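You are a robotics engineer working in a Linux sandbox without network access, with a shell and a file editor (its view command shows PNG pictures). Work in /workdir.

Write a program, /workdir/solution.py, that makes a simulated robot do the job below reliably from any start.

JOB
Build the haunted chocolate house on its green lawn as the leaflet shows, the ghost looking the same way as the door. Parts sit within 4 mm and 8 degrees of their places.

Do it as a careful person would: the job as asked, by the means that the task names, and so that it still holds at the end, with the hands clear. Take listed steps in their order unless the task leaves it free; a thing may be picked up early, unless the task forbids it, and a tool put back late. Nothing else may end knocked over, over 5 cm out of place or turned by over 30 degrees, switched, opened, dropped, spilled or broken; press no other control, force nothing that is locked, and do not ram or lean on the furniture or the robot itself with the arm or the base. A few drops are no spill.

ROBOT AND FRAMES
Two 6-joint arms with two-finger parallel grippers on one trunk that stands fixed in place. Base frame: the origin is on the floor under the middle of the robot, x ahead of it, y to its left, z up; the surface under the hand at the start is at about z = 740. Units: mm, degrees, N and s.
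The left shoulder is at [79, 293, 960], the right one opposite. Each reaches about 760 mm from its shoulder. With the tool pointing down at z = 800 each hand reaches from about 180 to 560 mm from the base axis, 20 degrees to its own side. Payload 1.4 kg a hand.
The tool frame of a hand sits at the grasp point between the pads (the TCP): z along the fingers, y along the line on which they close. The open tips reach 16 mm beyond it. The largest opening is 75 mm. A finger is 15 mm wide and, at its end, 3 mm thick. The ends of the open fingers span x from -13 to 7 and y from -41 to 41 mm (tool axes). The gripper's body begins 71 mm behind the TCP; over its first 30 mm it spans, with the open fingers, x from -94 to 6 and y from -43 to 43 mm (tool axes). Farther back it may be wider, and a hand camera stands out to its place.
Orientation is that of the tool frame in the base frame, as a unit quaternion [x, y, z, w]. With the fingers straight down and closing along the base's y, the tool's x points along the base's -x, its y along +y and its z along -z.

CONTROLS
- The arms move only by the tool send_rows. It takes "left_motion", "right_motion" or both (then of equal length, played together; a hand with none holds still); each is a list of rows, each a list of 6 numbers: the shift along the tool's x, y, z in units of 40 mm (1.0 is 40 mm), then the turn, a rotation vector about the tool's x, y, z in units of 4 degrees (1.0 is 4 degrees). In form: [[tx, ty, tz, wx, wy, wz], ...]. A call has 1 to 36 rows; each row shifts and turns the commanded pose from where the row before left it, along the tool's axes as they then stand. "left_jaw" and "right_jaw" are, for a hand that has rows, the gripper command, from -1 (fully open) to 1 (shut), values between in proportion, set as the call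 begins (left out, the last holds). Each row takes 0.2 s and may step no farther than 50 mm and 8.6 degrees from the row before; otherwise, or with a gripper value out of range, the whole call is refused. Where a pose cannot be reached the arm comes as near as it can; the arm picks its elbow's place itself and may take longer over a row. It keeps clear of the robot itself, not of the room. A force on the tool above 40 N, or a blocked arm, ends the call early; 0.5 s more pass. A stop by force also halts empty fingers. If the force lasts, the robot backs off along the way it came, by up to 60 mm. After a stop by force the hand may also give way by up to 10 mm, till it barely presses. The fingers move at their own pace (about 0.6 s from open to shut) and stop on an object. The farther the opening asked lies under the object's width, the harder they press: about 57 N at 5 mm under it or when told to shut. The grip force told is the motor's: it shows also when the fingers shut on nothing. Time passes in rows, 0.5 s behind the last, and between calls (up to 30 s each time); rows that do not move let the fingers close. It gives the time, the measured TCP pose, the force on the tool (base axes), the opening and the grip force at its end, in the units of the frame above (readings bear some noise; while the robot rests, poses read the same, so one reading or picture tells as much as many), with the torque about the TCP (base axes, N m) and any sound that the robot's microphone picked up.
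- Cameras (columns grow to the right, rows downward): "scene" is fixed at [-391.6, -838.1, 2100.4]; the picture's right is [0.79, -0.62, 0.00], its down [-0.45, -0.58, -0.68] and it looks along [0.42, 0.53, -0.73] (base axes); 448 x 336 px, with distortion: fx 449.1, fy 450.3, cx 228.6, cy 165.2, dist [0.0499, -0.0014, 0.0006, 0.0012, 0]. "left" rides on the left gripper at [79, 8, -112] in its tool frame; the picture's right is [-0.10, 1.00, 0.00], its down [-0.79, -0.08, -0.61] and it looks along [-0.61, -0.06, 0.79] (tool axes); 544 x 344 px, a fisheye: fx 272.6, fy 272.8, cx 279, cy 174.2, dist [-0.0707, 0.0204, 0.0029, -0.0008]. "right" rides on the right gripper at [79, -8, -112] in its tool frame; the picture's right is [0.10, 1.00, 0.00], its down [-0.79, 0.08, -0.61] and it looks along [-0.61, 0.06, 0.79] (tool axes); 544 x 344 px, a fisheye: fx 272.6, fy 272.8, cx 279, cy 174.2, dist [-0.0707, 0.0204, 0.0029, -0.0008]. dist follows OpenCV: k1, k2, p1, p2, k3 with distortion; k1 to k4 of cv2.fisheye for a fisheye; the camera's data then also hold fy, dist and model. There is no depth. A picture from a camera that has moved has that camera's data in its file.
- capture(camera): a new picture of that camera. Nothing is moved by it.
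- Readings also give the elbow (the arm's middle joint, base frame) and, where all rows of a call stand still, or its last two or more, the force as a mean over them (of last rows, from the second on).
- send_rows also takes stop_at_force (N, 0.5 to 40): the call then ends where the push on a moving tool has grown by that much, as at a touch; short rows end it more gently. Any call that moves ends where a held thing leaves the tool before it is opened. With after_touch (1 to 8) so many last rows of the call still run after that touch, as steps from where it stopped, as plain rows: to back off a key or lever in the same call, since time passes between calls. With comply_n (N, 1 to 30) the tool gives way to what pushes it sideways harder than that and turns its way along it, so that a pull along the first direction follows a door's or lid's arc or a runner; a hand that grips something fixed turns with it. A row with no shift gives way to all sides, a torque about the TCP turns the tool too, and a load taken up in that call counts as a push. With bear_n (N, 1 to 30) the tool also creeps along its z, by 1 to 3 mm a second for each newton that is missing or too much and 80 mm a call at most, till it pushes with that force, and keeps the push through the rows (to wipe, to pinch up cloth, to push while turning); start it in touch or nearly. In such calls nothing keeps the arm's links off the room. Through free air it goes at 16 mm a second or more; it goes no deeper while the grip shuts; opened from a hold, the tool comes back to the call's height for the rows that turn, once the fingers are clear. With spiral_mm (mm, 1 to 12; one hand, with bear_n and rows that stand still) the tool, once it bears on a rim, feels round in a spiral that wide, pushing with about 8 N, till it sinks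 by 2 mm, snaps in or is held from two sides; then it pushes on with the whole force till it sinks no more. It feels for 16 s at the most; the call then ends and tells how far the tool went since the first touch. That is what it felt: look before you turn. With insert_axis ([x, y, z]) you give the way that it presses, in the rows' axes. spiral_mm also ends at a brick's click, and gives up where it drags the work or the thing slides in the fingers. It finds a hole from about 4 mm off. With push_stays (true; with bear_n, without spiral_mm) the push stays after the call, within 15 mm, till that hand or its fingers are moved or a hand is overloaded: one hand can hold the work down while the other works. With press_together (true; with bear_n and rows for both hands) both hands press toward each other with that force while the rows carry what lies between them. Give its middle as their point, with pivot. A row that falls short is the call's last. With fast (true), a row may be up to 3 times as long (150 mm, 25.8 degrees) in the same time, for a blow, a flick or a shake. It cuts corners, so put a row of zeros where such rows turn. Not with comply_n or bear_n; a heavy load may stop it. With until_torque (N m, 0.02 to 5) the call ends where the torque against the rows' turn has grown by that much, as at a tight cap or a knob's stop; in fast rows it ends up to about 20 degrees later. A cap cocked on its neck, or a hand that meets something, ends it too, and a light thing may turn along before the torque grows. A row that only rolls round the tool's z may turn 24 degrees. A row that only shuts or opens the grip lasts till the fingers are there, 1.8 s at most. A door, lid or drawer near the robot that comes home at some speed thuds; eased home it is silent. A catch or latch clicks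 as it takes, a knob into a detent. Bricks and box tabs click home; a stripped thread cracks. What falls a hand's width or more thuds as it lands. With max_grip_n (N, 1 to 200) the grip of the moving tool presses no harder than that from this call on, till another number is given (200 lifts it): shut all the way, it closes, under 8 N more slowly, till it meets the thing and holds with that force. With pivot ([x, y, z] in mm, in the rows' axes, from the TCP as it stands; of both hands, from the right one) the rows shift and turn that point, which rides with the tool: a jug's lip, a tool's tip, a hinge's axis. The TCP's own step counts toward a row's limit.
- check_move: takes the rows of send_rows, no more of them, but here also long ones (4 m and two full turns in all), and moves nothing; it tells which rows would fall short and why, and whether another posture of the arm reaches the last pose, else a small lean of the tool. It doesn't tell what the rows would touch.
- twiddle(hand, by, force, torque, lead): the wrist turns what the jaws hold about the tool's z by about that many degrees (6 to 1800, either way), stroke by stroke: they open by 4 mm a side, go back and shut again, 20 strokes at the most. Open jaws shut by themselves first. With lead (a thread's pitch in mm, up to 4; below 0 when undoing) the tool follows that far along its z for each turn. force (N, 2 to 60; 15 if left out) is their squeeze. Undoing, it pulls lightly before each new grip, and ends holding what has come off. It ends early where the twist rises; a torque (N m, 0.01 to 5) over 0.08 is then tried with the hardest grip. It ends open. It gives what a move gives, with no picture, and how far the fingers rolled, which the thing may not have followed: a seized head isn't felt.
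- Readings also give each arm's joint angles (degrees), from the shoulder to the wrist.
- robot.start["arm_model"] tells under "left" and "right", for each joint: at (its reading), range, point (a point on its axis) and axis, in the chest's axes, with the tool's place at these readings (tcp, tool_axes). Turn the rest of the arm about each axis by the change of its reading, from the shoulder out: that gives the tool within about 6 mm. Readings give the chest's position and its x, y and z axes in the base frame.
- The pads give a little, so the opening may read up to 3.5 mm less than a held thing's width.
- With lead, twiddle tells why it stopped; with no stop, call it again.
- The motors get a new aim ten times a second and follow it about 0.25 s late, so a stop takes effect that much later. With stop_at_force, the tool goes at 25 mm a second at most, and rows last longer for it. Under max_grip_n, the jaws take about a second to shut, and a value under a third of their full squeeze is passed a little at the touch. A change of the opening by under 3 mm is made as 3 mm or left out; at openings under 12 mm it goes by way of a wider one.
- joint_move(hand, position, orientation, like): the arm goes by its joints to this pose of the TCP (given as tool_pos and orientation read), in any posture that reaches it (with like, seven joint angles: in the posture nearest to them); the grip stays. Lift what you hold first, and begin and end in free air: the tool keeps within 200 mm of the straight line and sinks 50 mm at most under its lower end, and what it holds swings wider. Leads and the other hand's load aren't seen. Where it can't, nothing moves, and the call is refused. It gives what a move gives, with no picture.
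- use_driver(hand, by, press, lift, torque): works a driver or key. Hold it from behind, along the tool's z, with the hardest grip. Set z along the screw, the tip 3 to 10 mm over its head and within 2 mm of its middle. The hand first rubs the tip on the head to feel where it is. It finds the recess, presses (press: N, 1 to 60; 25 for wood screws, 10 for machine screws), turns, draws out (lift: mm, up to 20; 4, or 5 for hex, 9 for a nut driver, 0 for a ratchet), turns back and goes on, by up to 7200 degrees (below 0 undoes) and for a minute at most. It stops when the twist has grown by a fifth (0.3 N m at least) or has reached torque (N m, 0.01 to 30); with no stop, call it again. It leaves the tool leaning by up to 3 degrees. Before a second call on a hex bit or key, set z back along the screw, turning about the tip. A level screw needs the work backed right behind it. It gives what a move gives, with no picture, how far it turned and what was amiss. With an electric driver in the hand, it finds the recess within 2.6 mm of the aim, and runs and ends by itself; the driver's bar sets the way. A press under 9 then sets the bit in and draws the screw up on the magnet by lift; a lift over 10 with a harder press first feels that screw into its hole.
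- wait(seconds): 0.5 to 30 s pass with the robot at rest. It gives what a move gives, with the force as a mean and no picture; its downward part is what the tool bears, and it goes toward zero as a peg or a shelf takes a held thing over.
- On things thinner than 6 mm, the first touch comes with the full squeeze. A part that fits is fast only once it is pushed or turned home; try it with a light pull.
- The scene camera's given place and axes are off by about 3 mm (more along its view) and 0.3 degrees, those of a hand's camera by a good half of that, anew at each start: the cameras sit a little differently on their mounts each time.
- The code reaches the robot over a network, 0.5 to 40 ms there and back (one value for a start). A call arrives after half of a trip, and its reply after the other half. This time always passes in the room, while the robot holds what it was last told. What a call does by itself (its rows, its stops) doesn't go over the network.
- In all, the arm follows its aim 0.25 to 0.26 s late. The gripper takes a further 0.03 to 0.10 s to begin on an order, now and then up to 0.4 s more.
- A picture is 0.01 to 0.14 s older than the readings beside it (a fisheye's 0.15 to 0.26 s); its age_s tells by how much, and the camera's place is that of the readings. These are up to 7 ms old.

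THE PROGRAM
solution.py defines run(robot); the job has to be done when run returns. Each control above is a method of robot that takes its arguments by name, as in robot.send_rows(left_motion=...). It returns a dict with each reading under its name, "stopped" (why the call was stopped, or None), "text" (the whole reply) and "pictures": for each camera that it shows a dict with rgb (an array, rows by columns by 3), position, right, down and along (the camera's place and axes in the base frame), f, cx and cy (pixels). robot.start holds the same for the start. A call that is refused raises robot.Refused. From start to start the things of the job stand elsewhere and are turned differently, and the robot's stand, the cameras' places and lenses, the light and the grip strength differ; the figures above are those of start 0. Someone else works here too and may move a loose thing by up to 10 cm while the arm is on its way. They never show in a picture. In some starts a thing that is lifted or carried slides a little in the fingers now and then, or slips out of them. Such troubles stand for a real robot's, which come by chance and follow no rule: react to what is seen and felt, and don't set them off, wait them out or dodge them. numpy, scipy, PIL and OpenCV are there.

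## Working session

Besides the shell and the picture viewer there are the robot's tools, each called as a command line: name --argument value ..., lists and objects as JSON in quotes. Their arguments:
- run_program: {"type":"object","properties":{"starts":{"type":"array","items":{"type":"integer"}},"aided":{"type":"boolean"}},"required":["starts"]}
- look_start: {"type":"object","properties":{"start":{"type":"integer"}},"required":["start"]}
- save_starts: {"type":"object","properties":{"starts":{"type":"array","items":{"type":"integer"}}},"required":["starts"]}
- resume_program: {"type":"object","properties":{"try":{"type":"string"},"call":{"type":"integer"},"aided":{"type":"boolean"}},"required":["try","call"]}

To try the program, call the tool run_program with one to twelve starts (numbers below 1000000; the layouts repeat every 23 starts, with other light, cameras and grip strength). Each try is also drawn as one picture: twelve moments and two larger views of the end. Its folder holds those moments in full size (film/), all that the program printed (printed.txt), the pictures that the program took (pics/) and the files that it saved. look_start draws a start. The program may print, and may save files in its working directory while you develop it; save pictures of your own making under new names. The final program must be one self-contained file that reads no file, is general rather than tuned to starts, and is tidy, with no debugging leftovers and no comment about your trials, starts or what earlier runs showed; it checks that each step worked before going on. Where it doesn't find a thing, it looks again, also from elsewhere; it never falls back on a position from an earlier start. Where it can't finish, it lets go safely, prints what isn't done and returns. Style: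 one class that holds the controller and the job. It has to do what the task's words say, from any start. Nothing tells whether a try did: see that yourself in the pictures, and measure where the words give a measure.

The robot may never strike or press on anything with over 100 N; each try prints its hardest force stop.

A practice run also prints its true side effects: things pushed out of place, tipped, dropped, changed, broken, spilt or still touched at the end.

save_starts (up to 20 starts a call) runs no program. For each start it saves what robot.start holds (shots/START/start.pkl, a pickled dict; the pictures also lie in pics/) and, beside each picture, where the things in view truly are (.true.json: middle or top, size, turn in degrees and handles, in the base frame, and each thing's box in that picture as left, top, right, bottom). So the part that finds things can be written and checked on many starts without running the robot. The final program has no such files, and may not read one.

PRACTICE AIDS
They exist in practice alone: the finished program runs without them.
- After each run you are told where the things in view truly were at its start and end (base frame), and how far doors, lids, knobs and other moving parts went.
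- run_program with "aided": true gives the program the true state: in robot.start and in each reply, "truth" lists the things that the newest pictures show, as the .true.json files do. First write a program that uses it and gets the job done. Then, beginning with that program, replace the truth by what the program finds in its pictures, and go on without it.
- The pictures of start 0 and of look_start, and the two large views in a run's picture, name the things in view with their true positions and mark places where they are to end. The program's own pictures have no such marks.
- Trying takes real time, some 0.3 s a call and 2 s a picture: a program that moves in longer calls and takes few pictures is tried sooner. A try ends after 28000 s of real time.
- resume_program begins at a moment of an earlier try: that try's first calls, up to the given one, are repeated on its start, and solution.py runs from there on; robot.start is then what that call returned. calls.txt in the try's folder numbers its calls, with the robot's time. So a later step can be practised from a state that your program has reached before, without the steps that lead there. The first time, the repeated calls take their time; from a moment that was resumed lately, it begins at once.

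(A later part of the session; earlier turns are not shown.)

```bash
cd /workdir && head -90 runs/014_start19/printed.txt
```

```text
[28 53.1]   play l 2 gap 7.2 lag [ 0.4 -0.6  1.9] [ 0.  -0.4  0.2] F [0.9, -0.4, 0.1] 
[29 53.1]   look l lawn:94/420 leaf:58/65 side:59/39 side:74/58 door:78/95 moon:85/62 roof:95/58 2.3s
[29 53.1]     in hand [ 1.4 -1.   0.5  0.2  0.4  0.2] sd [0.6 0.4 1.1 0.3 0.7 0.5]
[29 53.1] INSERT side wall
[30 55.3]   play l 7 gap 7.2 lag [ 0.4 -0.6 -0.5] [-0.1 -0.2 -0.3] F [-2.1, 0.7, -0.1] 
[31 55.3]   look l lawn:89/429 leaf:64/42 side:50/44 side:70/67 door:78/117 moon:81/68 roof:79/42 1.6s
[31 55.3]     in hand [ 1.7 -0.9  0.1  0.2  0.2  0.2] sd [0.6 0.3 0.7 0.2 0.8 0.4]
[31 55.3]     to seat [-1.2 -2.6 16.   0.1  5.   0.1]
[32 56.5]   play l 2 gap 7.2 lag [ 0.8 -0.7 -1. ] [-0.1 -0.2 -0.3] F [0.3, 0.1, -0.6] 
[33 56.5]   look l lawn:91/407 leaf:67/42 side:78/23 side:72/67 door:73/118 moon:79/67 roof:72/40 1.5s
[33 56.5]     in hand [ 1.6 -0.9  0.1  0.2  0.4  0.1] sd [0.6 0.3 0.6 0.2 0.7 0.4]
[33 56.5]     to seat [-1.4 -0.6 15.   0.2  5.5  0.2]
[34 63.5]   play l 31 gap 7.2 lag [ 0.8 -0.2  0.3] [0.3 0.2 0.2] F [1.0, -1.1, 3.7] 
[35 63.5]   look l lawn:88/411 leaf:61/44 side:77/75 door:80/138 moon:88/48 roof:64/22 1.7s
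[35 63.5]     in hand [ 1.5 -0.9  0.1  0.2  0.4  0.1] sd [1.4 0.3 0.9 0.2 1.3 0.4]
[35 63.5]     to seat [ 0.5  0.4 -0.9 -0.3  0.4 -0. ]
[36 64.8]   play l 1 gap 32.2 lag [ 0.7 -0.1  0.1] [0.2 0.3 0.2] F [-0.6, 0.2, -0.6] 
[37 66.9]   play l 7 gap 32.2 lag [-0.8 -0.8 -1.7] [0.2 0.4 0.2] F [-1.7, 1.0, -0.6] 
[38 67.7]   play l 1 gap 32.2 lag [ 0.2 -0.7 -0.5] [0.1 0.3 0.1] F [0.3, 0.9, 0.3] 
[39 67.7]   look l lawn:94/435 leaf:64/69 tomb:100/1 side:76/45 side:73/67 door:80/102 moon:84/63 roof:96/52 1.4s
[39 67.7] PLACED side wall [ 0.1  0.1 -1.6 -0.4  0.8 -0. ] True
[39 67.7]    truth side wall [-76.2  21.1  38. ] 90.0 [746.0, 810.0]
[39 67.7] TAKE side wall left lean -8 [ 0.  0. 54.] w 8 gap 24.0 cost 3.7
[40 73.2]   play l 16 gap 23.2 lag [-0.5  0.2  2. ] [-0.2 -0.2  0.1] F [-1.9, 0.1, 0.0] 
[41 73.2]   look l leaf:100/23 tomb:92/26 tomb:97/29 side:68/66 door:69/122 moon:94/90 2.8s
[42 75.2]   play l 6 gap 23.2 lag [-0.4  0.2  0.6] [-0.2 -0.  -0. ] F [-0.6, 0.2, 0.3] 
[43 75.2]   look l leaf:100/15 tomb:87/30 tomb:76/33 side:82/74 door:62/125 moon:86/98 1.3s
[44 77.1]   play l 6 gap 23.2 lag [0.1 0.8 0.5] [-0.2 -0.1 -0.1] F [-0.2, 0.0, 0.5] 
[45 77.1]   look l tomb:78/36 tomb:93/41 side:80/80 door:52/122 moon:81/99 1.3s
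[46 78.7]   play l 1 gap 7.2 lag [0.3 0.6 0.5] [-0.  -0.1 -0.1] F [-1.2, 0.0, 0.5] 
[47 81.4]   play l 10 gap 7.2 lag [-1.1  0.9 -1.5] [-0.3 -0.2 -0.1] F [0.4, 0.9, -0.7] 
[48 86.8]   play l 23 gap 7.2 lag [ 0.8 -1.3  0.7] [ 0.1 -0.3 -0.2] F [-0.3, -0.9, -0.4] 
[49 86.8]   look l lawn:94/367 leaf:53/77 side:41/81 side:57/42 door:85/62 moon:98/47 roof:95/92 1.8s
[49 86.8]     in hand [ 1.1 -0.8  0.6  0.4 -0.1  0.3] sd [0.5 0.2 0.7 0.2 0.7 0.3]
[49 86.8] INSERT side wall
[50 89.0]   play l 7 gap 7.2 lag [-1.5  1.6 -1.4] [-0.1  0.1  0.2] F [0.8, -0.9, -0.7] 
[51 89.0]   look l lawn:87/398 leaf:55/62 side:53/103 !side:23/47 door:74/38 moon:92/49 roof:83/76 1.4s
[51 89.0]     in hand [ 1.1 -0.9  0.7  0.4 -0.1  0.3] sd [1.4 0.3 1.  0.2 1.3 0.3]
[51 89.0]     to seat [-2.2 -1.9 15.5 -0.1  5.2 -0.1]
[52 96.1]   play l 31 gap 7.2 lag [0.7 0.7 0.1] [-0.2 -0.4  0.2] F [-1.9, 1.2, 0.3] 
[53 96.1]   look l lawn:87/414 leaf:62/50 side:59/102 side:61/23 door:88/33 moon:91/33 roof:89/72 1.6s
[53 96.1]     in hand [ 0.2 -1.   1.9  0.3 -0.7  0.2] sd [3.5 0.6 2.3 0.4 1.8 0.6]
[53 96.1]     to seat [-2.   0.5 -1.7 -0.4  1.  -0.3]
[54 97.4]   play l 1 gap 32.1 lag [ 1.3 -0.1 -0.5] [-0.2 -0.4  0.3] F [0.9, -0.3, 0.2] 
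[55 99.4]   play l 7 gap 32.1 lag [ 0.9 -0.9 -0.2] [-0.1 -0.5  0.3] F [-1.5, 0.2, -0.5] 
[56 100.2]   play l 1 gap 32.1 lag [ 0.7 -0.6 -0.1] [-0.  -0.3  0.2] F [-1.3, 0.3, -0.9] 
[57 100.2]   look l lawn:95/378 leaf:64/72 side:40/90 side:89/37 door:82/61 moon:94/50 roof:98/100 1.4s
[57 100.2] PLACED side wall [-2.5  1.  -3.5  0.4  1.  -0.3] False
[57 100.2]    truth side wall [26.4 21.4 38. ] -90.0 [746.0, 810.0]
[57 100.2]    truth side wall [-76.2  21.1  38. ] 90.0 [746.0, 810.0]
[57 100.2] TAKE side wall left lean -8 [ 0.  0. 54.] w 8 gap 32.0 cost 3.3
[58 103.0]   play l 2 gap 32.1 lag [-0.5  0.7 -1.7] [-0.2  0.3 -0.3] F [0.8, -1.0, 0.1] 
[59 103.0]   look l lawn:92/380 leaf:62/68 side:40/92 side:86/37 door:85/55 moon:96/48 roof:96/103 1.8s
[60 104.8]   play l 5 gap 32.1 lag [1.5 0.1 1.1] [-0.3  0.1 -0.3] F [0.4, -0.6, 0.3] 
[61 104.8]   look l lawn:90/389 leaf:59/64 side:48/105 side:88/43 door:90/41 moon:95/38 roof:90/86 1.2s
[62 106.8]   play l 6 gap 32.1 lag [0.2 0.4 0.2] [-0.3 -0.1 -0.2] F [-1.7, 0.2, 0.6] 
[63 106.8]   look l lawn:86/408 leaf:58/53 side:60/104 side:67/61 door:96/24 moon:93/30 roof:83/72 1.3s
[64 109.1]   play l 1 gap 7.3 lag [-0.6  1.  -0.7] [-0.2  0.2  0.1] F [-0.1, -0.6, -1.0] 
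[65 111.8]   play l 10 gap 7.3 lag [ 1.1  1.3 -0.2] [ 0.1 -0.1  0. ] F [-1.8, 1.4, -0.7] 
[66 112.9]   play l 2 gap 7.3 lag [ 0.2 -0.5  1. ] [ 0.4 -0.   0.3] F [-1.8, 0.7, -0.8] 
[67 112.9]   look l lawn:96/375 leaf:64/78 side:41/80 side:41/44 door:86/64 moon:94/48 roof:94/93 1.4s
[67 112.9]     in hand [ 0.3  0.2 -0.8  0.   0.5  0.1] sd [2.4 1.6 1.9 0.8 1.7 0.7]
[67 112.9] INSERT side wall
[68 115.1]   play l 7 gap 7.3 lag [-2.2  1.3 -1.7] [0.  0.6 0.1] F [1.8, -0.9, -1.1] 
[69 115.1]   look l lawn:85/402 leaf:71/62 side:61/99 side:60/25 door:79/38 moon:95/40 roof:86/80 1.6s
[69 115.1]     in hand [-0.7 -1.  -1.3 -0.2  0.7 -0.1] sd [1.3 0.6 1.8 0.3 1.  0.7]
[69 115.1]     to seat [-0.5  0.5 17.3 -0.2  4.5  0. ]
[70 122.2]   play l 31 gap 7.3 lag [1.4 0.8 2. ] [-0.4 -0.5 -0. ] F [-0.6, -0.3, -0.9] 
[71 122.2]   look l lawn:88/417 leaf:65/55 side:67/100 side:60/30 door:86/29 moon:91/33 roof:85/74 1.6s
[71 122.2]     in hand [-2.2 -1.2 -6.2  1.1 -7.2 -0.2] sd [2.3 0.5 1.6 0.3 1.7 0.8]
[71 122.2]     to seat [-9.2  2.1  6.5  0.7  8.6 -0.3]
[72 124.0]   play l 5 gap 7.3 lag [ 0.4  0.4 -1.4] [-0.1  0.1  0. ] F [-0.5, 0.1, -0.5] 
the side wall did not go in
[73 126.0]   play l 7 gap 7.3 lag [-0.5 -0.9  0.6] [ 0.1 -0.2 -0. ] F [2.3, -0.5, -0.6] 
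[74 127.5]   play l 4 gap 7.3 lag [16.7 -9.4  1.2] [ 2.8 -3.9 -0.3] F [-1.2, 1.5, -0.1] 
[75 127.5]   look l lawn:80/420 leaf:54/65 side:44/91 side:68/34 door:73/59 moon:98/47 roof:90/129 1.7s
[75 127.5]     in hand [-1.9 -1.4 -6.3  1.3 -6.7  0.2] sd [1.2 0.4 1.3 0.2 0.9 0.7]
[75 127.5]     to seat [ 9.3  2.5 64.2  1.4  1.6 -0.4]
[75 127.5] INSERT side wall
[76 129.9]   play l 7 gap 7.3 lag [-5.4  3.5  0.1] [-0.6  1.1  0.1] F [1.7, -0.6, -1.3] 
[77 129.9]   look l !lawn:16/392 leaf:59/49 side:3/95 side:67/33 door:52/40 moon:61/38 !roof:24/87 1.8s
[77 129.9]     in hand [-1.  -1.2 -5.2  0.8 -3.5  0.3] sd [1.7 0.4 3.7 0.3 2.  0.7]
[77 129.9]     to seat [ 7.3 -4.2 22.1 -0.3  2.2 -0.1]
[78 131.8]   play l 4 gap 7.3 lag [-5.3  3.2 -0.9] [-0.6  1.2  0.1] F [-0.4, -0.4, -0.6] 
[79 131.8]   look l lawn:83/408 leaf:69/64 side:61/97 side:61/36 door:85/33 moon:89/37 roof:86/78 2.0s
[79 131.8]     in hand [-1.4 -1.3 -4.7  0.9 -3.8  0.2] sd [1.5 0.4 3.7 0.3 1.9 0.7]
[79 131.8]     to seat [-9.1  3.4 21.4  0.1  5.1  0.3]
[80 139.1]   play l 31 gap 7.3 lag [-2.   2.3 10.4] [-0.5 -0.1 -0.1] F [0.9, -0.9, 15.7] 
[81 139.1]   look l lawn:86/404 leaf:63/43 side:57/106 side:65/37 door:89/36 moon:89/37 roof:88/77 1.7s
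[81 139.1]     in hand [-2.6 -1.6 -0.7  0.6 -2.3  0.2] sd [1.4 0.4 1.1 0.2 0.9 0.6]
```

```bash
cd /workdir && python3 - <<'E'
import pickle,cv2,numpy as np
L=pickle.load(open('runs/014_start19/calls.pkl','rb'))
for n,name,k,r in L:
    if n in (72,73,74,76,78,107,108,110): print(n,r['left_joint angles'],r['left_tool_pos'],np.round(k['left_motion'],2).tolist(),'\n',r['text'][:300])
ims=[cv2.imread('runs/014_start19/ov%03d.jpg'%n)[:520,250:900] for n in (49,51,53,57,71,39)]
cv2.imwrite('/tmp/m.png',np.vstack([np.hstack(ims[:3]),np.hstack(ims[3:])]))
E
```

```text
72 [32.4, 58.3, 0.0, 54.6, 56.4, 96.5, 37.1] [481.8, 23.6, 813.8] [[-0.02, 0.0, -0.07, -0.02, -0.02, -0.0], [-0.04, 0.01, -0.13, -0.04, -0.04, -0.0], [-0.04, 0.01, -0.13, -0.04, -0.04, -0.0], [-0.02, 0.0, -0.07, -0.02, -0.02, -0.0], [0.0, 0.0, 0.0, -0.0, -0.0, 0.0]] 
 t: 124.0
left_tool_pos: [481.8, 23.6, 813.8]
left_orientation: [-0.045, 0.993, -0.006, 0.108]
left_contact_force: [-0.5, 0.1, -0.5]
left_wrist_torque: [0.01, 0.01, 0.03]
left_finger_gap: 7.3
left_grip_force: 29.1
left_joint angles: [32.4, 58.3, 0.0, 54.6, 56.4, 96.5, 37.1]
left_elbow: [266.9, 168.9,
73 [32.5, 57.0, 0.0, 42.0, 70.1, 96.5, 37.1] [480.9, 23.1, 880.3] [[0.0, 0.0, 0.0, -0.0, 0.0, -0.0], [-0.03, -0.0, -0.13, -0.0, -0.0, 0.0], [-0.06, -0.0, -0.26, -0.0, -0.0, 0.0], [-0.09, -0.0, -0.4, -0.0, -0.0, 0.0], [-0.09, -0.0, -0.4, -0.0, -0.0, 0.0], [-0.06, -0.0, -0.26, -0.0, -0.0, 0.0], [-0.03, -0.0, -0.13, -0.0, -0.0, 0.0]] 
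 t: 126.0
left_tool_pos: [480.9, 23.1, 880.3]
left_orientation: [-0.045, 0.993, -0.007, 0.11]
left_contact_force: [2.3, -0.5, -0.6]
left_wrist_torque: [0.01, 0.0, 0.04]
left_finger_gap: 7.3
left_grip_force: 29.4
left_joint angles: [32.5, 57.0, 0.0, 42.0, 70.1, 96.5, 37.1]
left_elbow: [264.1, 169.9, 1
74 [31.6, 66.8, 0.0, 25.7, 79.3, 91.8, 36.8] [483.1, 14.7, 870.1] [[0.07, -0.01, 0.04, -0.05, 0.55, 0.02], [0.2, 0.02, 0.08, -0.09, 1.09, 0.0], [0.13, 0.03, 0.05, -0.04, 0.55, -0.01], [0.0, -0.0, -0.0, 0.0, -0.0, -0.0]] 
 t: 127.5
left_tool_pos: [483.1, 14.7, 870.1]
left_orientation: [-0.047, 0.996, -0.027, 0.068]
left_contact_force: [-1.2, 1.5, -0.1]
left_wrist_torque: [-0.08, -0.16, -0.02]
left_finger_gap: 7.3
left_grip_force: 29.5
left_joint angles: [31.6, 66.8, 0.0, 25.7, 79.3, 91.8, 36.8]
left_elbow: [284.0, 162
76 [32.2, 61.7, 0.0, 46.1, 63.0, 95.3, 37.6] [484.2, 19.6, 823.3] [[-0.03, -0.01, 0.1, 0.01, -0.14, -0.01], [-0.05, -0.02, 0.2, 0.02, -0.28, -0.02], [-0.08, -0.03, 0.31, 0.03, -0.42, -0.03], [-0.07, -0.03, 0.31, 0.03, -0.42, -0.03], [-0.04, -0.02, 0.21, 0.02, -0.28, -0.02], [-0.02, -0.01, 0.1, 0.01, -0.14, -0.01], [-0.0, 0.0, 0.0, 0.0, -0.0, -0.0]] 
 t: 129.9
left_tool_pos: [484.2, 19.6, 823.3]
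left_orientation: [-0.05, 0.994, -0.008, 0.092]
left_contact_force: [1.7, -0.6, -1.3]
left_wrist_torque: [0.01, 0.01, -0.02]
left_finger_gap: 7.3
left_grip_force: 29.6
left_joint angles: [32.2, 61.7, 0.0, 46.1, 63.0, 95.3, 37.6]
left_elbow: [274.0, 165.9,
78 [32.7, 59.9, 0.0, 50.8, 58.8, 97.0, 38.0] [485.0, 19.5, 817.7] [[-0.01, -0.01, 0.03, -0.01, -0.15, -0.01], [-0.02, -0.01, 0.06, -0.02, -0.31, -0.02], [-0.01, -0.01, 0.03, -0.01, -0.15, -0.01], [0.0, 0.0, 0.0, -0.0, 0.0, 0.0]] 
 t: 131.8
left_tool_pos: [485.0, 19.5, 817.7]
left_orientation: [-0.052, 0.993, -0.004, 0.11]
left_contact_force: [-0.4, -0.4, -0.6]
left_wrist_torque: [0.0, -0.01, 0.02]
left_finger_gap: 7.3
left_grip_force: 29.7
left_joint angles: [32.7, 59.9, 0.0, 50.8, 58.8, 97.0, 38.0]
left_elbow: [268.9, 166.1,
107 [32.2, 64.8, 0.0, 26.4, 80.0, 94.1, 37.5] [481.5, 16.5, 882.8] [[0.0, -0.0, 0.0, -0.0, 0.0, -0.0], [-0.02, -0.0, -0.14, 0.0, 0.0, -0.0], [-0.03, -0.01, -0.27, 0.0, 0.0, -0.0], [-0.05, -0.01, -0.4, 0.0, 0.0, -0.0], [-0.05, -0.01, -0.4, 0.0, 0.0, -0.0], [-0.04, -0.01, -0.27, 0.0, 0.0, -0.0], [-0.02, -0.01, -0.13, 0.0, 0.0, -0.0]] 
 t: 182.4
left_tool_pos: [481.5, 16.5, 882.8]
left_orientation: [-0.048, 0.995, -0.015, 0.084]
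left_contact_force: [-1.7, 1.5, -1.1]
left_wrist_torque: [-0.06, -0.1, -0.02]
left_finger_gap: 7.3
left_grip_force: 29.7
left_joint angles: [32.2, 64.8, 0.0, 26.4, 80.0, 94.1, 37.5]
left_elbow: [278.8, 161.
108 [32.0, 65.7, 0.0, 25.2, 79.6, 94.2, 37.6] [486.8, 16.1, 880.6] [[-0.05, 0.02, 0.08, -0.05, 0.06, -0.1], [0.0, 0.0, 0.0, -0.0, -0.0, -0.0]] 
 t: 183.6
left_tool_pos: [486.8, 16.1, 880.6]
left_orientation: [-0.052, 0.995, -0.018, 0.089]
left_contact_force: [0.1, -0.7, -0.5]
left_wrist_torque: [-0.05, -0.13, -0.01]
left_finger_gap: 7.3
left_grip_force: 29.8
left_joint angles: [32.0, 65.7, 0.0, 25.2, 79.6, 94.2, 37.6]
left_elbow: [280.9, 161
110 [33.5, 53.0, 0.0, 62.7, 52.7, 99.4, 39.4] [471.3, 27.8, 822.0] [[0.03, 0.02, 0.12, -0.01, -0.15, -0.02], [0.07, 0.03, 0.24, -0.02, -0.31, -0.03], [0.09, 0.04, 0.36, -0.04, -0.48, -0.05], [0.1, 0.04, 0.36, -0.04, -0.48, -0.05], [0.08, 0.02, 0.24, -0.02, -0.32, -0.03], [0.04, 0.01, 0.12, -0.01, -0.16, -0.02], [0.0, -0.0, 0.0, -0.0, -0.0, 0.0]] 
 t: 185.9
left_tool_pos: [471.3, 27.8, 822.0]
left_orientation: [-0.059, 0.99, 0.006, 0.13]
left_contact_force: [0.7, -0.5, 0.1]
left_wrist_torque: [0.03, 0.02, 0.0]
left_finger_gap: 7.3
left_grip_force: 29.7
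left_joint angles: [33.5, 53.0, 0.0, 62.7, 52.7, 99.4, 39.4]
left_elbow: [253.1, 173.0, 1119
```

View /tmp/m.png

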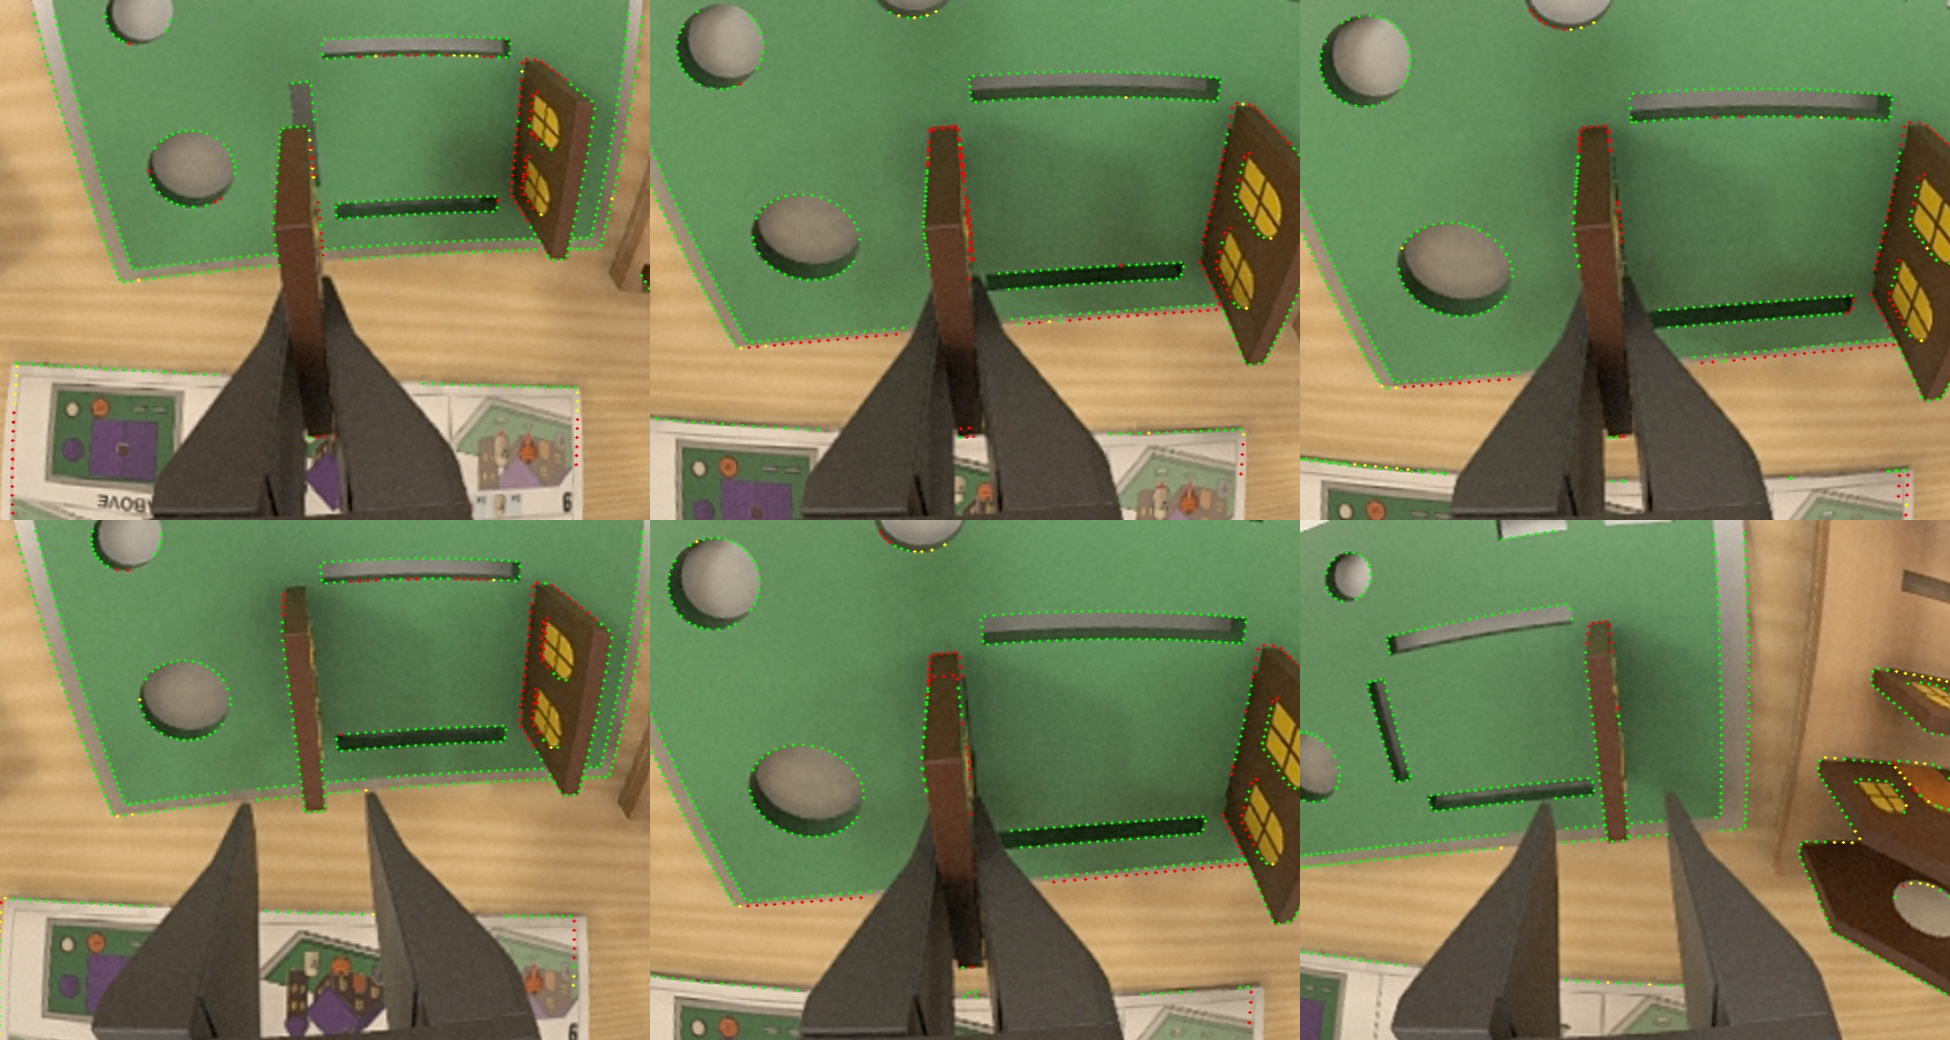

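```bash
cd /workdir && python3 - <<'E'
import pickle,numpy as np,glob
L=pickle.load(open('runs/014_start19/calls.pkl','rb'))
for n,name,k,r in L:
    if n in (74,118): print(r['text'][:1500])
S=pickle.load(open('shots/19/start.pkl','rb'))
for j in S['arm_model']['left']['joints'] if isinstance(S['arm_model']['left'],dict) and 'joints' in S['arm_model']['left'] else [S['arm_model']['left']]: print(j)
Q=[]
for f in glob.glob('runs/*/calls.pkl'):
    for n,name,k,r in pickle.load(open(f,'rb')):
        for h in ('left','right'):
            if h+'_joint angles' in r: Q.append(r[h+'_joint angles'])
for f in glob.glob('runs/*/log.pkl'):
    for l in pickle.load(open(f,'rb')):
        if isinstance(l,dict) and 'read' in l:
            for h in ('left','right'):
                if h+'_joint angles' in l['read']: Q.append(l['read'][h+'_joint angles'])
for f in glob.glob('shots/*/start.pkl'):
    r=pickle.load(open(f,'rb'))
    for h in ('left','right'): Q.append(r[h+'_joint angles'])
Q=np.array(Q);print(len(Q),Q.min(0),Q.max(0));print(Q[np.argsort(-Q[:,4])[:400:12]])
E
```

```text
t: 127.5
left_tool_pos: [483.1, 14.7, 870.1]
left_orientation: [-0.047, 0.996, -0.027, 0.068]
left_contact_force: [-1.2, 1.5, -0.1]
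left_wrist_torque: [-0.08, -0.16, -0.02]
left_finger_gap: 7.3
left_grip_force: 29.5
left_joint angles: [31.6, 66.8, 0.0, 25.7, 79.3, 91.8, 36.8]
left_elbow: [284.0, 162.1, 1064.0]
right_tool_pos: [150.6, -430.6, 991.5]
right_orientation: [0.46, 0.888, -0.004, 0.002]
right_contact_force: [0.2, 0.1, 0.1]
right_wrist_torque: [0.01, 0.01, -0.02]
right_finger_gap: 75.0
right_grip_force: 0.0
right_joint angles: [-54.9, -15.4, 0.0, 115.2, 79.9, 90.3, -0.2]
right_elbow: [30.9, -259.2, 1214.9]
left joints allow a turn about the tool's z of: [0.0, -80.0]
chest position: [0.0, 0.0, 960.0]
chest axes: [[1.0, 0.0, 0.0], [0.0, 1.0, 0.0], [0.0, 0.0, 1.0]]
t: 203.8
left_tool_pos: [148.5, 431.5, 996.0]
left_orientation: [-0.461, 0.887, 0.004, 0.0]
left_contact_force: [0.5, 1.2, 0.3]
left_wrist_torque: [0.0, 0.02, 0.02]
left_finger_gap: 7.3
left_grip_force: 29.4
left_joint angles: [-55.4, -15.3, 0.0, 114.1, 81.0, 90.4, -0.5]
left_elbow: [32.2, 258.9, 1215.0]
right_tool_pos: [150.7, -430.6, 991.5]
right_orientation: [0.46, 0.888, -0.003, 0.002]
right_contact_force: [0.6, -0.6, -0.9]
right_wrist_torque: [0.02, -0.04, -0.01]
right_finger_gap: 75.0
right_grip_force: 0.0
right_joint angles: [-54.9, -15.4, 0.0, 115.2, 79.9, 90.2, -0.2]
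right_elbow: [30.9, -259.2, 1214.9]
left joints allow a turn about the tool's z of: [130.0, -130.0]
chest position: [0.0, 0.0, 960.0]
chest axes: [[1.0, 0.0, 0.0], [0.0, 1.0, 0.0], [0.0, 0.0, 1.0]]
{'at': [30.91, 15.68, 0.0, 84.03, 80.06, 89.66, 30.77], 'range': [[-148.0, 173.0], [-88.0, 118.0], [0.0, 0.0], [2.0, 175.0], [-88.0, 88.0], [2.0, 178.0], [-118.0, 118.0]], 'point': [[60.0, 300.0, -40.9], [77.1, 289.7, 0.0], [77.1, 289.7, 0.0], [138.4, 253.1, 254.2], [354.2, 123.8, 272.0], [388.4, 103.4, 198.1], [354.5, 123.4, 162.7]], 'axis': [[0.0, 0.0, -1.0], [0.5138, 0.8579, 0.0], [0.0, 0.0, 0.0], [0.5138, 0.8579, 0.0], [0.5138, 0.8579, 0.0], [0.8579, -0.5137, 0.004], [-0.0004, 0.0072, 1.0]], 'slides': [False, False, False, False, False, False, False], 'tcp': [310.6, 122.6, 31.7], 'tool_axes': [[-1.0, 0.0025, -0.0004], [0.0025, 1.0, -0.0072], [0.0004, -0.0072, -1.0]]}
572 [ -55.4  -15.4    0.    21.3  -34.4   49.2 -112.4] [ 56.   69.5   0.  140.2  85.  121.9 112.7]
[[ 29.   12.8   0.   82.1  85.   89.7  28.9]
 [-55.4 -15.3   0.  114.1  81.   90.4  -0.5]
 [-29.    5.3   0.   94.4  80.7  89.8   1.3]
 [-28.8   5.    0.   94.6  80.4  90.2   1.2]
 [-54.8 -14.7   0.  114.8  80.3  89.9   0. ]
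 [-28.9   5.1   0.   94.6  80.1  89.9   1.1]
 [-28.9   5.1   0.   94.6  80.1  89.9   1.1]
 [-28.9   5.1   0.   94.6  80.1  89.9   1.1]
 [-55.  -15.3   0.  114.9  80.1  90.4  -0.2]
 [-54.5 -15.2   0.  115.1  80.1  90.3   0.3]
 [-55.  -15.3   0.  114.9  80.   90.4  -0.2]
 [-54.9 -15.4   0.  115.2  79.9  90.2  -0.2]
 [-54.9 -15.4   0.  115.2  79.9  90.2  -0.2]
 [-54.9 -15.4   0.  115.2  79.9  90.3  -0.2]
 [-54.9 -15.4   0.  115.2  79.9  90.3  -0.2]
 [-54.9 -15.4   0.  115.2  79.9  90.3  -0.2]
 [-54.9 -15.4   0.  115.2  79.9  90.3  -0.2]
 [-28.7   5.    0.   95.   79.8  90.2   1.3]
 [-28.7   4.9   0.   95.1  79.8  90.2   1.3]
 [-28.7   5.    0.   95.   79.8  90.2   1.3]
 [-55.2 -14.7   0.  114.9  79.8  90.1  -0.2]
 [ 31.6  66.8   0.   25.7  79.3  91.8  36.8]
 [ 27.6   9.7   0.   91.6  78.5  89.8  27.5]
 [ 20.   39.6   0.   77.3  76.9 113.  -88.3]
 [ 34.3  21.5   0.   83.8  74.5  90.1  34.2]
 [ 22.1  34.    0.   71.7  73.8  90.   66.4]
 [ 20.6  42.9   0.   64.2  73.1  89.9  64.4]
 [ 29.   12.3   0.   95.8  71.7  89.8  28.9]
 [ 22.   26.5   0.   83.1  70.4  90.  110.8]
 [ 49.6  57.2   0.   41.2  70.1 102.7 -75.8]
 [ 20.6  48.3   0.   58.9  69.1  90.7  25.4]
 [ 19.4  59.    0.   55.2  67.3  88.5  24.9]
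 [ 31.9  63.5   0.   44.8  65.8  93.6  37.3]
 [ -3.9  35.1   0.   77.9  63.7  90.1  85.1]]
```

```bash
cd /workdir && cat > /tmp/a.py <<'E'
import sys;sys.argv=['x'];exec(open('lk.py').read().split("if __name__")[0])
for run in ('014_start19',):
  L=pickle.load(open(f'runs/{run}/calls.pkl','rb'))
  b=Dev(Proxy(R(run,29)));b.resume(f'runs/{run}/ck028_look.pkl');T=b.arms['left'].command.copy()
  for n,name,k,r in L:
    if n>28 and 'left_motion' in k:
        for row in k['left_motion']: T=T@as_pose(np.array(row)*ROW)
        q=arm_joints('left',T);print(n,q,np.delete(r['left_joint angles'],2)-q,r['left_wrist_torque'])
E
python3 /tmp/a.py
```

```text
30 [19.6 58.7 55.5 67.1 88.4 24.6] [ 0.1  0.   0.1 -0.2  0.2  0.4] [0.0, 0.0, 0.07]
32 [19.3 58.7 55.4 67.4 88.3 24.3] [ 0.1  0.3 -0.2 -0.1  0.2  0.6] [0.03, -0.03, 0.0]
34 [20.3 52.9 69.3 54.4 90.6 25.4] [-0.   0.3 -0.4  0.1 -0.3  0. ] [0.0, -0.07, -0.01]
36 [20.3 52.9 69.3 54.4 90.6 25.4] [-0.   0.4 -0.6  0.3 -0.2  0. ] [-0.02, -0.02, 0.0]
37 [20.3 48.8 61.7 66.1 90.6 25.4] [ 0.1  0.4 -0.3  0.2 -0.2  0.1] [-0.03, 0.0, 0.01]
38 [20.3 48.8 61.7 66.1 90.6 25.4] [ 0.1  0.4 -0.4  0.1 -0.2  0. ] [-0.01, -0.03, 0.03]
40 [-1.5 25.6 98.1 52.8 98.8 87.3] [ 0.1  0.1 -0.3  0.5  0.   0.2] [0.04, 0.01, -0.01]
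42 [ -1.6  28.5 102.1  46.   98.7  87.7] [ 0.2  0.2 -0.2  0.5  0.1  0.2] [0.02, -0.01, 0.0]
44 [ -1.6  32.  105.1  39.4  98.6  87.7] [ 0.1  0.2 -0.5  0.7  0.2  0.3] [-0.02, 0.01, 0.03]
46 [ -1.6  32.  105.1  39.4  98.6  87.7] [ 0.2  0.1 -0.2  0.3  0.2  0.3] [0.02, -0.02, -0.01]
47 [-1.6 24.4 96.9 55.1 98.6 87.6] [0.1 0.2 0.2 0.1 0.2 0.3] [-0.03, 0.0, -0.01]
48 [32.  59.2 37.8 73.2 95.5 36.8] [ 0.1  0.6 -1.   0.4  0.1  0.4] [0.01, 0.0, 0.0]
50 [33.3 53.5 62.1 50.5 99.1 37.9] [ 0.1  0.1  0.4 -0.1  0.1  0. ] [0.02, 0.0, 0.03]
52 [32.2 60.5 53.  56.6 95.7 37.1] [ 0.1  0.3 -0.3  0.2  0.3 -0.1] [-0.02, 0.0, 0.0]
54 [32.2 60.5 53.  56.6 95.7 37.1] [ 0.1  0.5 -0.6  0.2  0.4 -0.1] [0.04, -0.01, 0.0]
55 [32.2 58.7 41.6 69.8 95.7 37. ] [ 0.2  0.4 -0.3 -0.2  0.4 -0. ] [-0.02, 0.02, -0.01]
56 [32.2 58.7 41.6 69.8 95.7 37. ] [ 0.2  0.4 -0.3 -0.2  0.4 -0. ] [-0.02, -0.05, 0.02]
58 [32.1 57.4 44.7 66.9 95.3 36.6] [ 0.1  0.6 -0.3  0.2  0.2  0.4] [0.01, 0.0, 0.03]
60 [31.9 57.8 51.  60.1 95.3 36.6] [ 0.   1.1 -1.9  1.2  0.2  0.2] [0.01, 0.01, 0.0]
62 [31.9 59.3 55.8 53.9 95.  36.5] [ 0.1  0.5 -0.7  0.5  0.5  0.4] [0.03, 0.02, -0.02]
64 [31.9 59.3 55.8 53.9 95.  36.5] [ 0.   0.8 -0.9  0.6  0.1  0. ] [0.02, -0.01, 0.01]
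65 [31.8 57.2 41.8 70.  94.9 36.4] [-0.1  0.7 -0.9  0.3  0.1  0. ] [0.02, -0.02, 0.01]
66 [32.1 58.  39.9 71.8 95.6 36.9] [-0.   0.9 -1.5  0.6 -0.2 -0.2] [0.01, -0.01, 0.0]
68 [33.8 52.6 63.7 49.2 99.3 38. ] [-0.1  0.4 -0.   0.2 -0.3 -0.1] [-0.01, -0.01, -0.01]
70 [32.4 58.8 56.8 53.5 95.9 37. ] [-0.   0.4 -0.7  0.5  0.6  0.1] [-0.02, -0.02, 0.03]
72 [32.5 57.7 55.  56.3 96.5 37. ] [-0.1  0.6 -0.4  0.1 -0.   0.1] [0.01, 0.01, 0.03]
73 [32.4 56.5 42.5 70.  96.5 37. ] [ 0.1  0.5 -0.5  0.1 -0.   0.1] [0.01, 0.0, 0.04]
74 [31.7 67.5 23.7 85.2 91.8 36.8] [-0.1 -0.7  2.  -5.9  0.   0. ] [-0.08, -0.16, -0.02]
76 [32.3 61.2 46.6 63.  95.5 37.5] [-0.1  0.5 -0.5  0.  -0.2  0.1] [0.01, 0.01, -0.02]
78 [32.8 59.3 51.2 58.4 97.2 38. ] [-0.1  0.6 -0.4  0.4 -0.2  0. ] [0.0, -0.01, 0.02]
80 [31.8 64.7 46.5 62.6 93.9 36.9] [-0.  -0.5 -0.9  1.2  0.3  0.1] [0.11, -0.23, 0.03]
82 [31.8 62.9 44.2 66.9 94.4 37. ] [-0.1  0.9 -0.7  0.1 -0.1  0. ] [0.01, 0.02, 0.0]
83 [32.3 65.7 24.  84.4 94.4 37.4] [ 0.   1.6 -2.7 -6.3 -0.  -0.1] [-0.18, -0.26, 0.0]
84 [31.9 64.5 27.6 87.6 94.4 37.3] [ 0.1  0.7 -0.3 -7.   0.1  0.1] [-0.13, -0.2, 0.0]
86 [33.2 53.1 62.7 61.  97.6 38.5] [-0.1  0.7 -0.9  0.4 -0.1  0. ] [0.0, -0.04, 0.02]
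87 [33.1 51.1 51.5 74.2 97.6 38.4] [-0.1  0.7 -0.8  0.1 -0.1  0.1] [-0.02, 0.0, 0.01]
88 [32.1 63.8 28.9 80.  94.2 37.4] [-0.   1.4 -1.8 -0.1  0.5  0.2] [-0.01, -0.05, -0.01]
90 [33.1 53.4 59.5 53.1 97.6 38.2] [-0.1  0.9 -1.4  0.6 -0.2  0. ] [0.02, -0.01, 0.0]
92 [33.2 54.8 58.9 54.  97.6 38.2] [-0.2  0.6 -0.6 -0.1 -0.1 -0. ] [0.0, -0.02, 0.0]
94 [31.9 63.  48.8 61.2 94.1 37.1] [-0.1  1.  -2.6  2.3 -0.4  0.2] [0.0, 0.15, -0.01]
96 [31.9 62.5 45.3 66.  93.8 37.2] [-0.   1.  -0.5 -0.2 -0.2  0.1] [-0.01, -0.03, -0.02]
97 [32.3 64.3 27.  82.5 93.8 37.5] [-0.1  0.6 -0.1 -2.4 -0.2 -0.1] [-0.03, -0.06, -0.01]
98 [32.1 63.8 28.2 81.1 94.5 37.6] [-0.   1.2 -1.3 -1.   0.1  0. ] [-0.06, -0.08, 0.02]
100 [33.2 54.5 59.  55.6 97.7 38.5] [-0.1  1.2 -1.2  0.3  0.  -0.1] [0.02, 0.0, 0.03]
102 [33.4 53.8 62.  54.2 97.7 38.5] [-0.1  0.9 -0.3 -0.2  0.1 -0. ] [0.01, -0.03, -0.01]
104 [32.  62.  49.9 61.  94.3 37.5] [-0.   0.7 -1.4  0.8 -0.2 -0.1] [0.04, 0.11, -0.01]
106 [32.1 61.  47.4 64.8 94.2 37.5] [ 0.   1.7 -1.9  0.6 -0.2 -0.1] [0.0, 0.0, -0.02]
107 [32.3 63.5 27.8 82.  94.2 37.7] [-0.1  1.3 -1.4 -2.  -0.1 -0.2] [-0.06, -0.1, -0.02]
108 [32.  65.3 24.9 83.3 94.2 37.8] [ 0.   0.4  0.3 -3.7 -0.  -0.2] [-0.05, -0.13, -0.01]
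110 [33.6 51.5 64.6 51.9 99.7 39.5] [-0.1  1.5 -1.9  0.8 -0.3 -0.1] [0.03, 0.02, 0.0]
112 [33.6 51.6 65.9 49.8 99.4 39.5] [ 0.   1.2 -1.   0.3  0.2 -0.1] [-0.01, 0.0, 0.02]
114 [32.4 58.4 56.4 55.9 96.2 38.5] [ 0.1  0.9 -1.7  1.3  0.2  0.3] [0.05, -0.11, -0.01]
116 [32.6 57.1 54.3 60.2 96.4 38.9] [-0.1  1.2 -0.9 -0.1 -0.1 -0.1] [-0.03, -0.04, -0.03]
117 [32.5 57.9 38.1 75.7 96.4 38.8] [-0.1  1.  -1.  -0.1 -0.1 -0.1] [0.02, 0.02, -0.03]
118 [-55.8 -15.1 113.5  81.5  90.2  -0.8] [ 0.4 -0.2  0.6 -0.5  0.2  0.3] [0.0, 0.02, 0.02]
```

```bash
cd /workdir && cat > x2.py <<'E'
def main(b):
    arm = b.arms['left']; r = b.robot
    T = arm.command
    for q in ([10, 10, 85, 84, 90, 0], [10, 10, 85, 87, 90, 37], [10, 35, 50, 86, 90, 37], [10, 52, 27, 86, 90, 37], [10, 52, 27, 86, 90, 0], [10, 52, 27, 70, 90, 0], [10, 52, 18, 70, 90, 0], [10, 52, 27, 70, 90, 0],
              [31.7, 60, 35, 75, 91.8, 36.8], [31.7, 67.5, 23.7, 85.2, 91.8, 36.8], [31.7, 67.5, 23.7, 75, 91.8, 36.8], [31.7, 57.5, 23.7, 85.2, 91.8, 36.8],
              [10, 20, 80, 60, 90, 116], [10, 20, 80, 60, 90, -116], [10, 20, 80, 80, 140, 0], [10, 20, 80, 80, 40, 0]):
        q = np.array(q, float)
        post = b.paced(arm, np.linspace(arm_joints('left', T), q, 20))
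        poses = [T, *arm_frames('left', np.array(post + post[-1:] * 2))[-1]]
        rows = [(as_step(between(*p)) / ROW).tolist() for p in zip(poses, poses[1:])]
        for k in range(0, len(rows), 36):
            c = r.check_move(left_motion=rows[k:k + 36])
            b.reply = r.send_rows(left_motion=rows[k:k + 36])
        T = poses[-1]
        print(q, np.delete(b.reply['left_joint angles'], 2) - q, b.reply['left_contact_force'], b.reply['left_wrist_torque'], b.reply['stopped'], '|', c['text'][:300].replace('\n', ' '), '|', [l for l in b.reply['text'].split('\n') if ':' not in l or 'short' in l])
E
./build.sh dev x2.py
```

```text
(no output)
```

run_program --starts '[19,42]' --aided true

```text
start 19: the program ran to its end; ended at 44 s after 32 calls; force stops 0; side effects: none; picture: runs/015_start19/film.png
truly, at the start (base frame, mm): chocolate lawn middle [455.0, 56.0, 748.0], turned -84.0 degrees; moon gable middle [541.0, 289.0, 807.0], turned -89.0 degrees; door gable middle [493.0, 288.0, 807.0], turned -89.0 degrees; purple roof middle [494.0, -213.0, 786.0], turned 163.0 degrees; side wall middle [445.0, 288.0, 780.0], turned -89.0 degrees; side wall middle [397.0, 287.0, 780.0], turned -89.0 degrees; round tower middle [311.0, -317.0, 799.0], turned 119.0 degrees; purple spire middle [276.0, -82.0, 772.0], turned -31.0 degrees; tombstone middle [348.0, 315.0, 770.0], turned -89.0 degrees; tombstone middle [349.0, 259.0, 770.0], turned -89.0 degrees; chocolate ghost middle [383.0, -358.0, 769.0], turned 94.0 degrees; chocolate pumpkin middle [292.0, 45.0, 763.0], turned -41.0 degrees; slotted block middle [445.0, 288.0, 749.0], turned -89.0 degrees
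truly, at the end (base frame, mm): chocolate lawn middle [455.0, 56.0, 748.0], turned -84.0 degrees; moon gable middle [541.0, 289.0, 807.0], turned -89.0 degrees; door gable middle [493.0, 288.0, 807.0], turned -89.0 degrees; purple roof middle [494.0, -213.0, 786.0], turned 163.0 degrees; side wall middle [445.0, 288.0, 780.0], turned -89.0 degrees; side wall middle [397.0, 287.0, 780.0], turned -89.0 degrees; round tower middle [311.0, -317.0, 799.0], turned 119.0 degrees; purple spire middle [276.0, -82.0, 772.0], turned -31.0 degrees; tombstone middle [348.0, 315.0, 770.0], turned -89.0 degrees; tombstone middle [349.0, 259.0, 770.0], turned -89.0 degrees; chocolate ghost middle [383.0, -358.0, 769.0], turned 94.0 degrees; chocolate pumpkin middle [292.0, 45.0, 763.0], turned -41.0 degrees; slotted block middle [445.0, 288.0, 749.0], turned -89.0 degrees
[10. 10. 85. 84. 90.  0.] [-0.1  0.2 -0.2 -0.1  0.1  0.1] [-1.3, -0.6, -0.5] [0.0, -0.02, 0.0] None | every row is in reach | []
[10. 10. 85. 87. 90. 37.] [-0.1  0.1 -0.2  0.  -0.1 -0.3] [0.1, -0.2, 0.6] [-0.02, 0.01, 0.01] None | every row is in reach | []
[10. 35. 50. 86. 90. 37.] [-0.2  0.1 -0.2 -1.1 -0.1 -0.2] [0.3, -0.1, 0.3] [-0.01, -0.06, 0.02] None | every row is in reach | []
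[10. 52. 27. 86. 90. 37.] [-0.1  0.5 -1.1 -6.2 -0.1 -0.3] [-1.6, -0.2, -1.0] [-0.05, -0.22, 0.01] None | every row is in reach | []
[10. 52. 27. 86. 90.  0.] [-0.2  1.5 -3.1 -7.   0.   0.1] [-2.3, 0.7, -1.6] [-0.07, -0.31, -0.01] None | every row is in reach | []
[10. 52. 27. 70. 90.  0.] [ 0.   0.6 -1.3  1.   0.2  0.2] [-1.7, 0.2, 0.1] [0.0, -0.03, 0.0] None | every row is in reach | []
[10. 52. 18. 70. 90.  0.] [ 0.   2.  -2.7  2.4  0.2  0.2] [0.3, 0.0, -0.2] [0.02, 0.01, 0.03] None | every row is in reach | []
[10. 52. 27. 70. 90.  0.] [ 0.  -1.   2.1 -1.   0.2  0.1] [0.8, -0.4, -0.3] [0.0, 0.02, 0.02] None | every row is in reach | []
[31.7 60.  35.  75.  91.8 36.8] [-0.1  0.1 -0.4  0.4  0.  -0.2] [1.5, -0.8, 0.2] [0.03, 0.01, -0.02] None | every row is in reach | []
[31.7 67.5 23.7 85.2 91.8 36.8] [-0.1  0.3 -1.  -7.   0.  -0.2] [-1.9, 1.4, -1.3] [-0.16, -0.24, -0.02] None | every row is in reach | []
[31.7 67.5 23.7 75.  91.8 36.8] [-0.1  1.6 -2.8  1.5 -0.1 -0.1] [-5.1, 3.5, -0.3] [0.02, -0.02, -0.04] None | every row is in reach | []
[31.7 57.5 23.7 85.2 91.8 36.8] [-0.1 -1.5  3.1 -4.3 -0.1  0. ] [0.9, -0.2, 0.1] [-0.05, -0.1, 0.02] None | every row is in reach | []
[ 10.  20.  80.  60.  90. 116.] [-0.1 -0.2  0.1  0.2  0.  -0.2] [0.8, -1.0, -0.4] [0.0, 0.01, 0.0] None | every row is in reach | []
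[  10.   20.   80.   60.   90. -116.] [ 0.   0.2 -0.5  0.5  0.   0.4] [0.8, 0.1, -0.2] [0.0, 0.03, -0.01] None | every row is in reach | []
[ 10.  20.  80.  80. 140.   0.] [ 0.  -0.1  0.   0.  -0.1  0.3] [-0.2, 0.0, -0.6] [0.0, 0.0, -0.03] None | every row is in reach | []
[10. 20. 80. 80. 40.  0.] [ 0.1 -0.2  0.  -0.3  0.2  0.6] [0.9, -0.9, -0.3] [0.0, 0.0, 0.01] None | every row is in reach | []
real 29 s, cpu 1 s

start 42: the program ran to its end; ended at 44 s after 32 calls; force stops 0; side effects: none; picture: runs/015_start42/film.png
truly, at the start (base frame, mm): chocolate lawn middle [455.0, 56.0, 748.0], turned -84.0 degrees; moon gable middle [541.0, 289.0, 807.0], turned -89.0 degrees; door gable middle [493.0, 288.0, 807.0], turned -89.0 degrees; purple roof middle [494.0, -213.0, 786.0], turned 163.0 degrees; side wall middle [445.0, 288.0, 780.0], turned -89.0 degrees; side wall middle [397.0, 287.0, 780.0], turned -89.0 degrees; round tower middle [311.0, -317.0, 799.0], turned 119.0 degrees; purple spire middle [276.0, -82.0, 772.0], turned -31.0 degrees; tombstone middle [348.0, 315.0, 770.0], turned -89.0 degrees; tombstone middle [349.0, 259.0, 770.0], turned -89.0 degrees; chocolate ghost middle [383.0, -358.0, 769.0], turned 94.0 degrees; chocolate pumpkin middle [292.0, 45.0, 763.0], turned -41.0 degrees; slotted block middle [445.0, 288.0, 749.0], turned -89.0 degrees
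truly, at the end (base frame, mm): chocolate lawn middle [455.0, 56.0, 748.0], turned -84.0 degrees; moon gable middle [541.0, 289.0, 807.0], turned -89.0 degrees; door gable middle [493.0, 288.0, 807.0], turned -89.0 degrees; purple roof middle [494.0, -213.0, 786.0], turned 163.0 degrees; side wall middle [445.0, 288.0, 780.0], turned -89.0 degrees; side wall middle [397.0, 287.0, 780.0], turned -89.0 degrees; round tower middle [311.0, -317.0, 799.0], turned 119.0 degrees; purple spire middle [276.0, -82.0, 772.0], turned -31.0 degrees; tombstone middle [348.0, 315.0, 770.0], turned -89.0 degrees; tombstone middle [349.0, 259.0, 770.0], turned -89.0 degrees; chocolate ghost middle [383.0, -358.0, 769.0], turned 94.0 degrees; chocolate pumpkin middle [292.0, 45.0, 763.0], turned -41.0 degrees; slotted block middle [445.0, 288.0, 749.0], turned -89.0 degrees
[10. 10. 85. 84. 90.  0.] [ 0.2 -0.2  0.3 -0.2 -0.1  0.1] [-0.2, -0.2, -0.1] [0.01, 0.0, -0.01] None | every row is in reach | []
[10. 10. 85. 87. 90. 37.] [ 0.1 -0.2  0.2 -0.1  0.1 -0.2] [-0.2, -0.4, 0.4] [0.02, 0.0, 0.02] None | every row is in reach | []
[10. 35. 50. 86. 90. 37.] [ 0.1 -0.2  0.1 -1.1 -0.1 -0.1] [-1.6, -0.3, -1.1] [0.0, -0.06, -0.01] None | every row is in reach | []
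[10. 52. 27. 86. 90. 37.] [ 0.   0.   0.  -5.8 -0.1 -0.2] [-2.2, 0.6, -1.2] [-0.03, -0.23, 0.02] None | every row is in reach | []
[10. 52. 27. 86. 90.  0.] [ 0.1 -0.1  0.  -5.6  0.1  0. ] [0.6, -0.8, -1.2] [-0.03, -0.21, -0.03] None | every row is in reach | []
[10. 52. 27. 70. 90.  0.] [ 0.  -0.4  0.4 -0.3  0.   0.1] [-1.2, 0.6, -1.0] [-0.01, -0.03, 0.01] None | every row is in reach | []
[10. 52. 18. 70. 90.  0.] [ 0.  -0.5  1.5 -0.7  0.   0.1] [-2.2, 1.7, -1.9] [0.02, -0.02, 0.01] None | every row is in reach | []
[10. 52. 27. 70. 90.  0.] [ 0.   0.7 -1.4  1.1 -0.1  0.1] [2.2, -0.3, 1.0] [0.02, 0.02, 0.02] None | every row is in reach | []
[31.7 60.  35.  75.  91.8 36.8] [ 0.1  0.2 -0.8  0.3 -0.2  0. ] [-2.0, 1.6, -0.1] [0.0, 0.0, 0.0] None | every row is in reach | []
[31.7 67.5 23.7 85.2 91.8 36.8] [ 0.  -1.1  1.6 -5.8 -0.2 -0.1] [-1.4, 1.8, -0.8] [-0.09, -0.17, -0.02] None | every row is in reach | []
[31.7 67.5 23.7 75.  91.8 36.8] [ 0.1  1.4 -3.   1.7 -0.1  0. ] [0.2, 0.4, -0.7] [0.02, -0.01, 0.0] None | every row is in reach | []
[31.7 57.5 23.7 85.2 91.8 36.8] [ 0.  -1.1  2.2 -4.4 -0.1 -0.1] [1.0, -0.2, 0.3] [-0.05, -0.12, -0.01] None | every row is in reach | []
[ 10.  20.  80.  60.  90. 116.] [ 0.1 -0.3  0.5 -0.2 -0.1 -0.1] [1.5, -0.3, -0.4] [0.05, 0.02, -0.01] None | every row is in reach | []
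[  10.   20.   80.   60.   90. -116.] [ 0.1 -0.2  0.   0.2 -0.1  0.1] [-1.0, -0.1, -0.5] [0.01, 0.0, -0.04] None | every row is in reach | []
[ 10.  20.  80.  80. 140.   0.] [ 0.  -0.2  0.1 -0.1 -0.1  0.1] [-0.3, 0.4, -0.1] [0.0, 0.0, 0.02] None | every row is in reach | []
[10. 20. 80. 80. 40.  0.] [ 0.1 -0.2  0.2 -0.2  0.3  0.4] [0.5, -1.0, -0.3] [-0.02, -0.03, -0.01] None | every row is in reach | []
real 29 s, cpu 1 s
```

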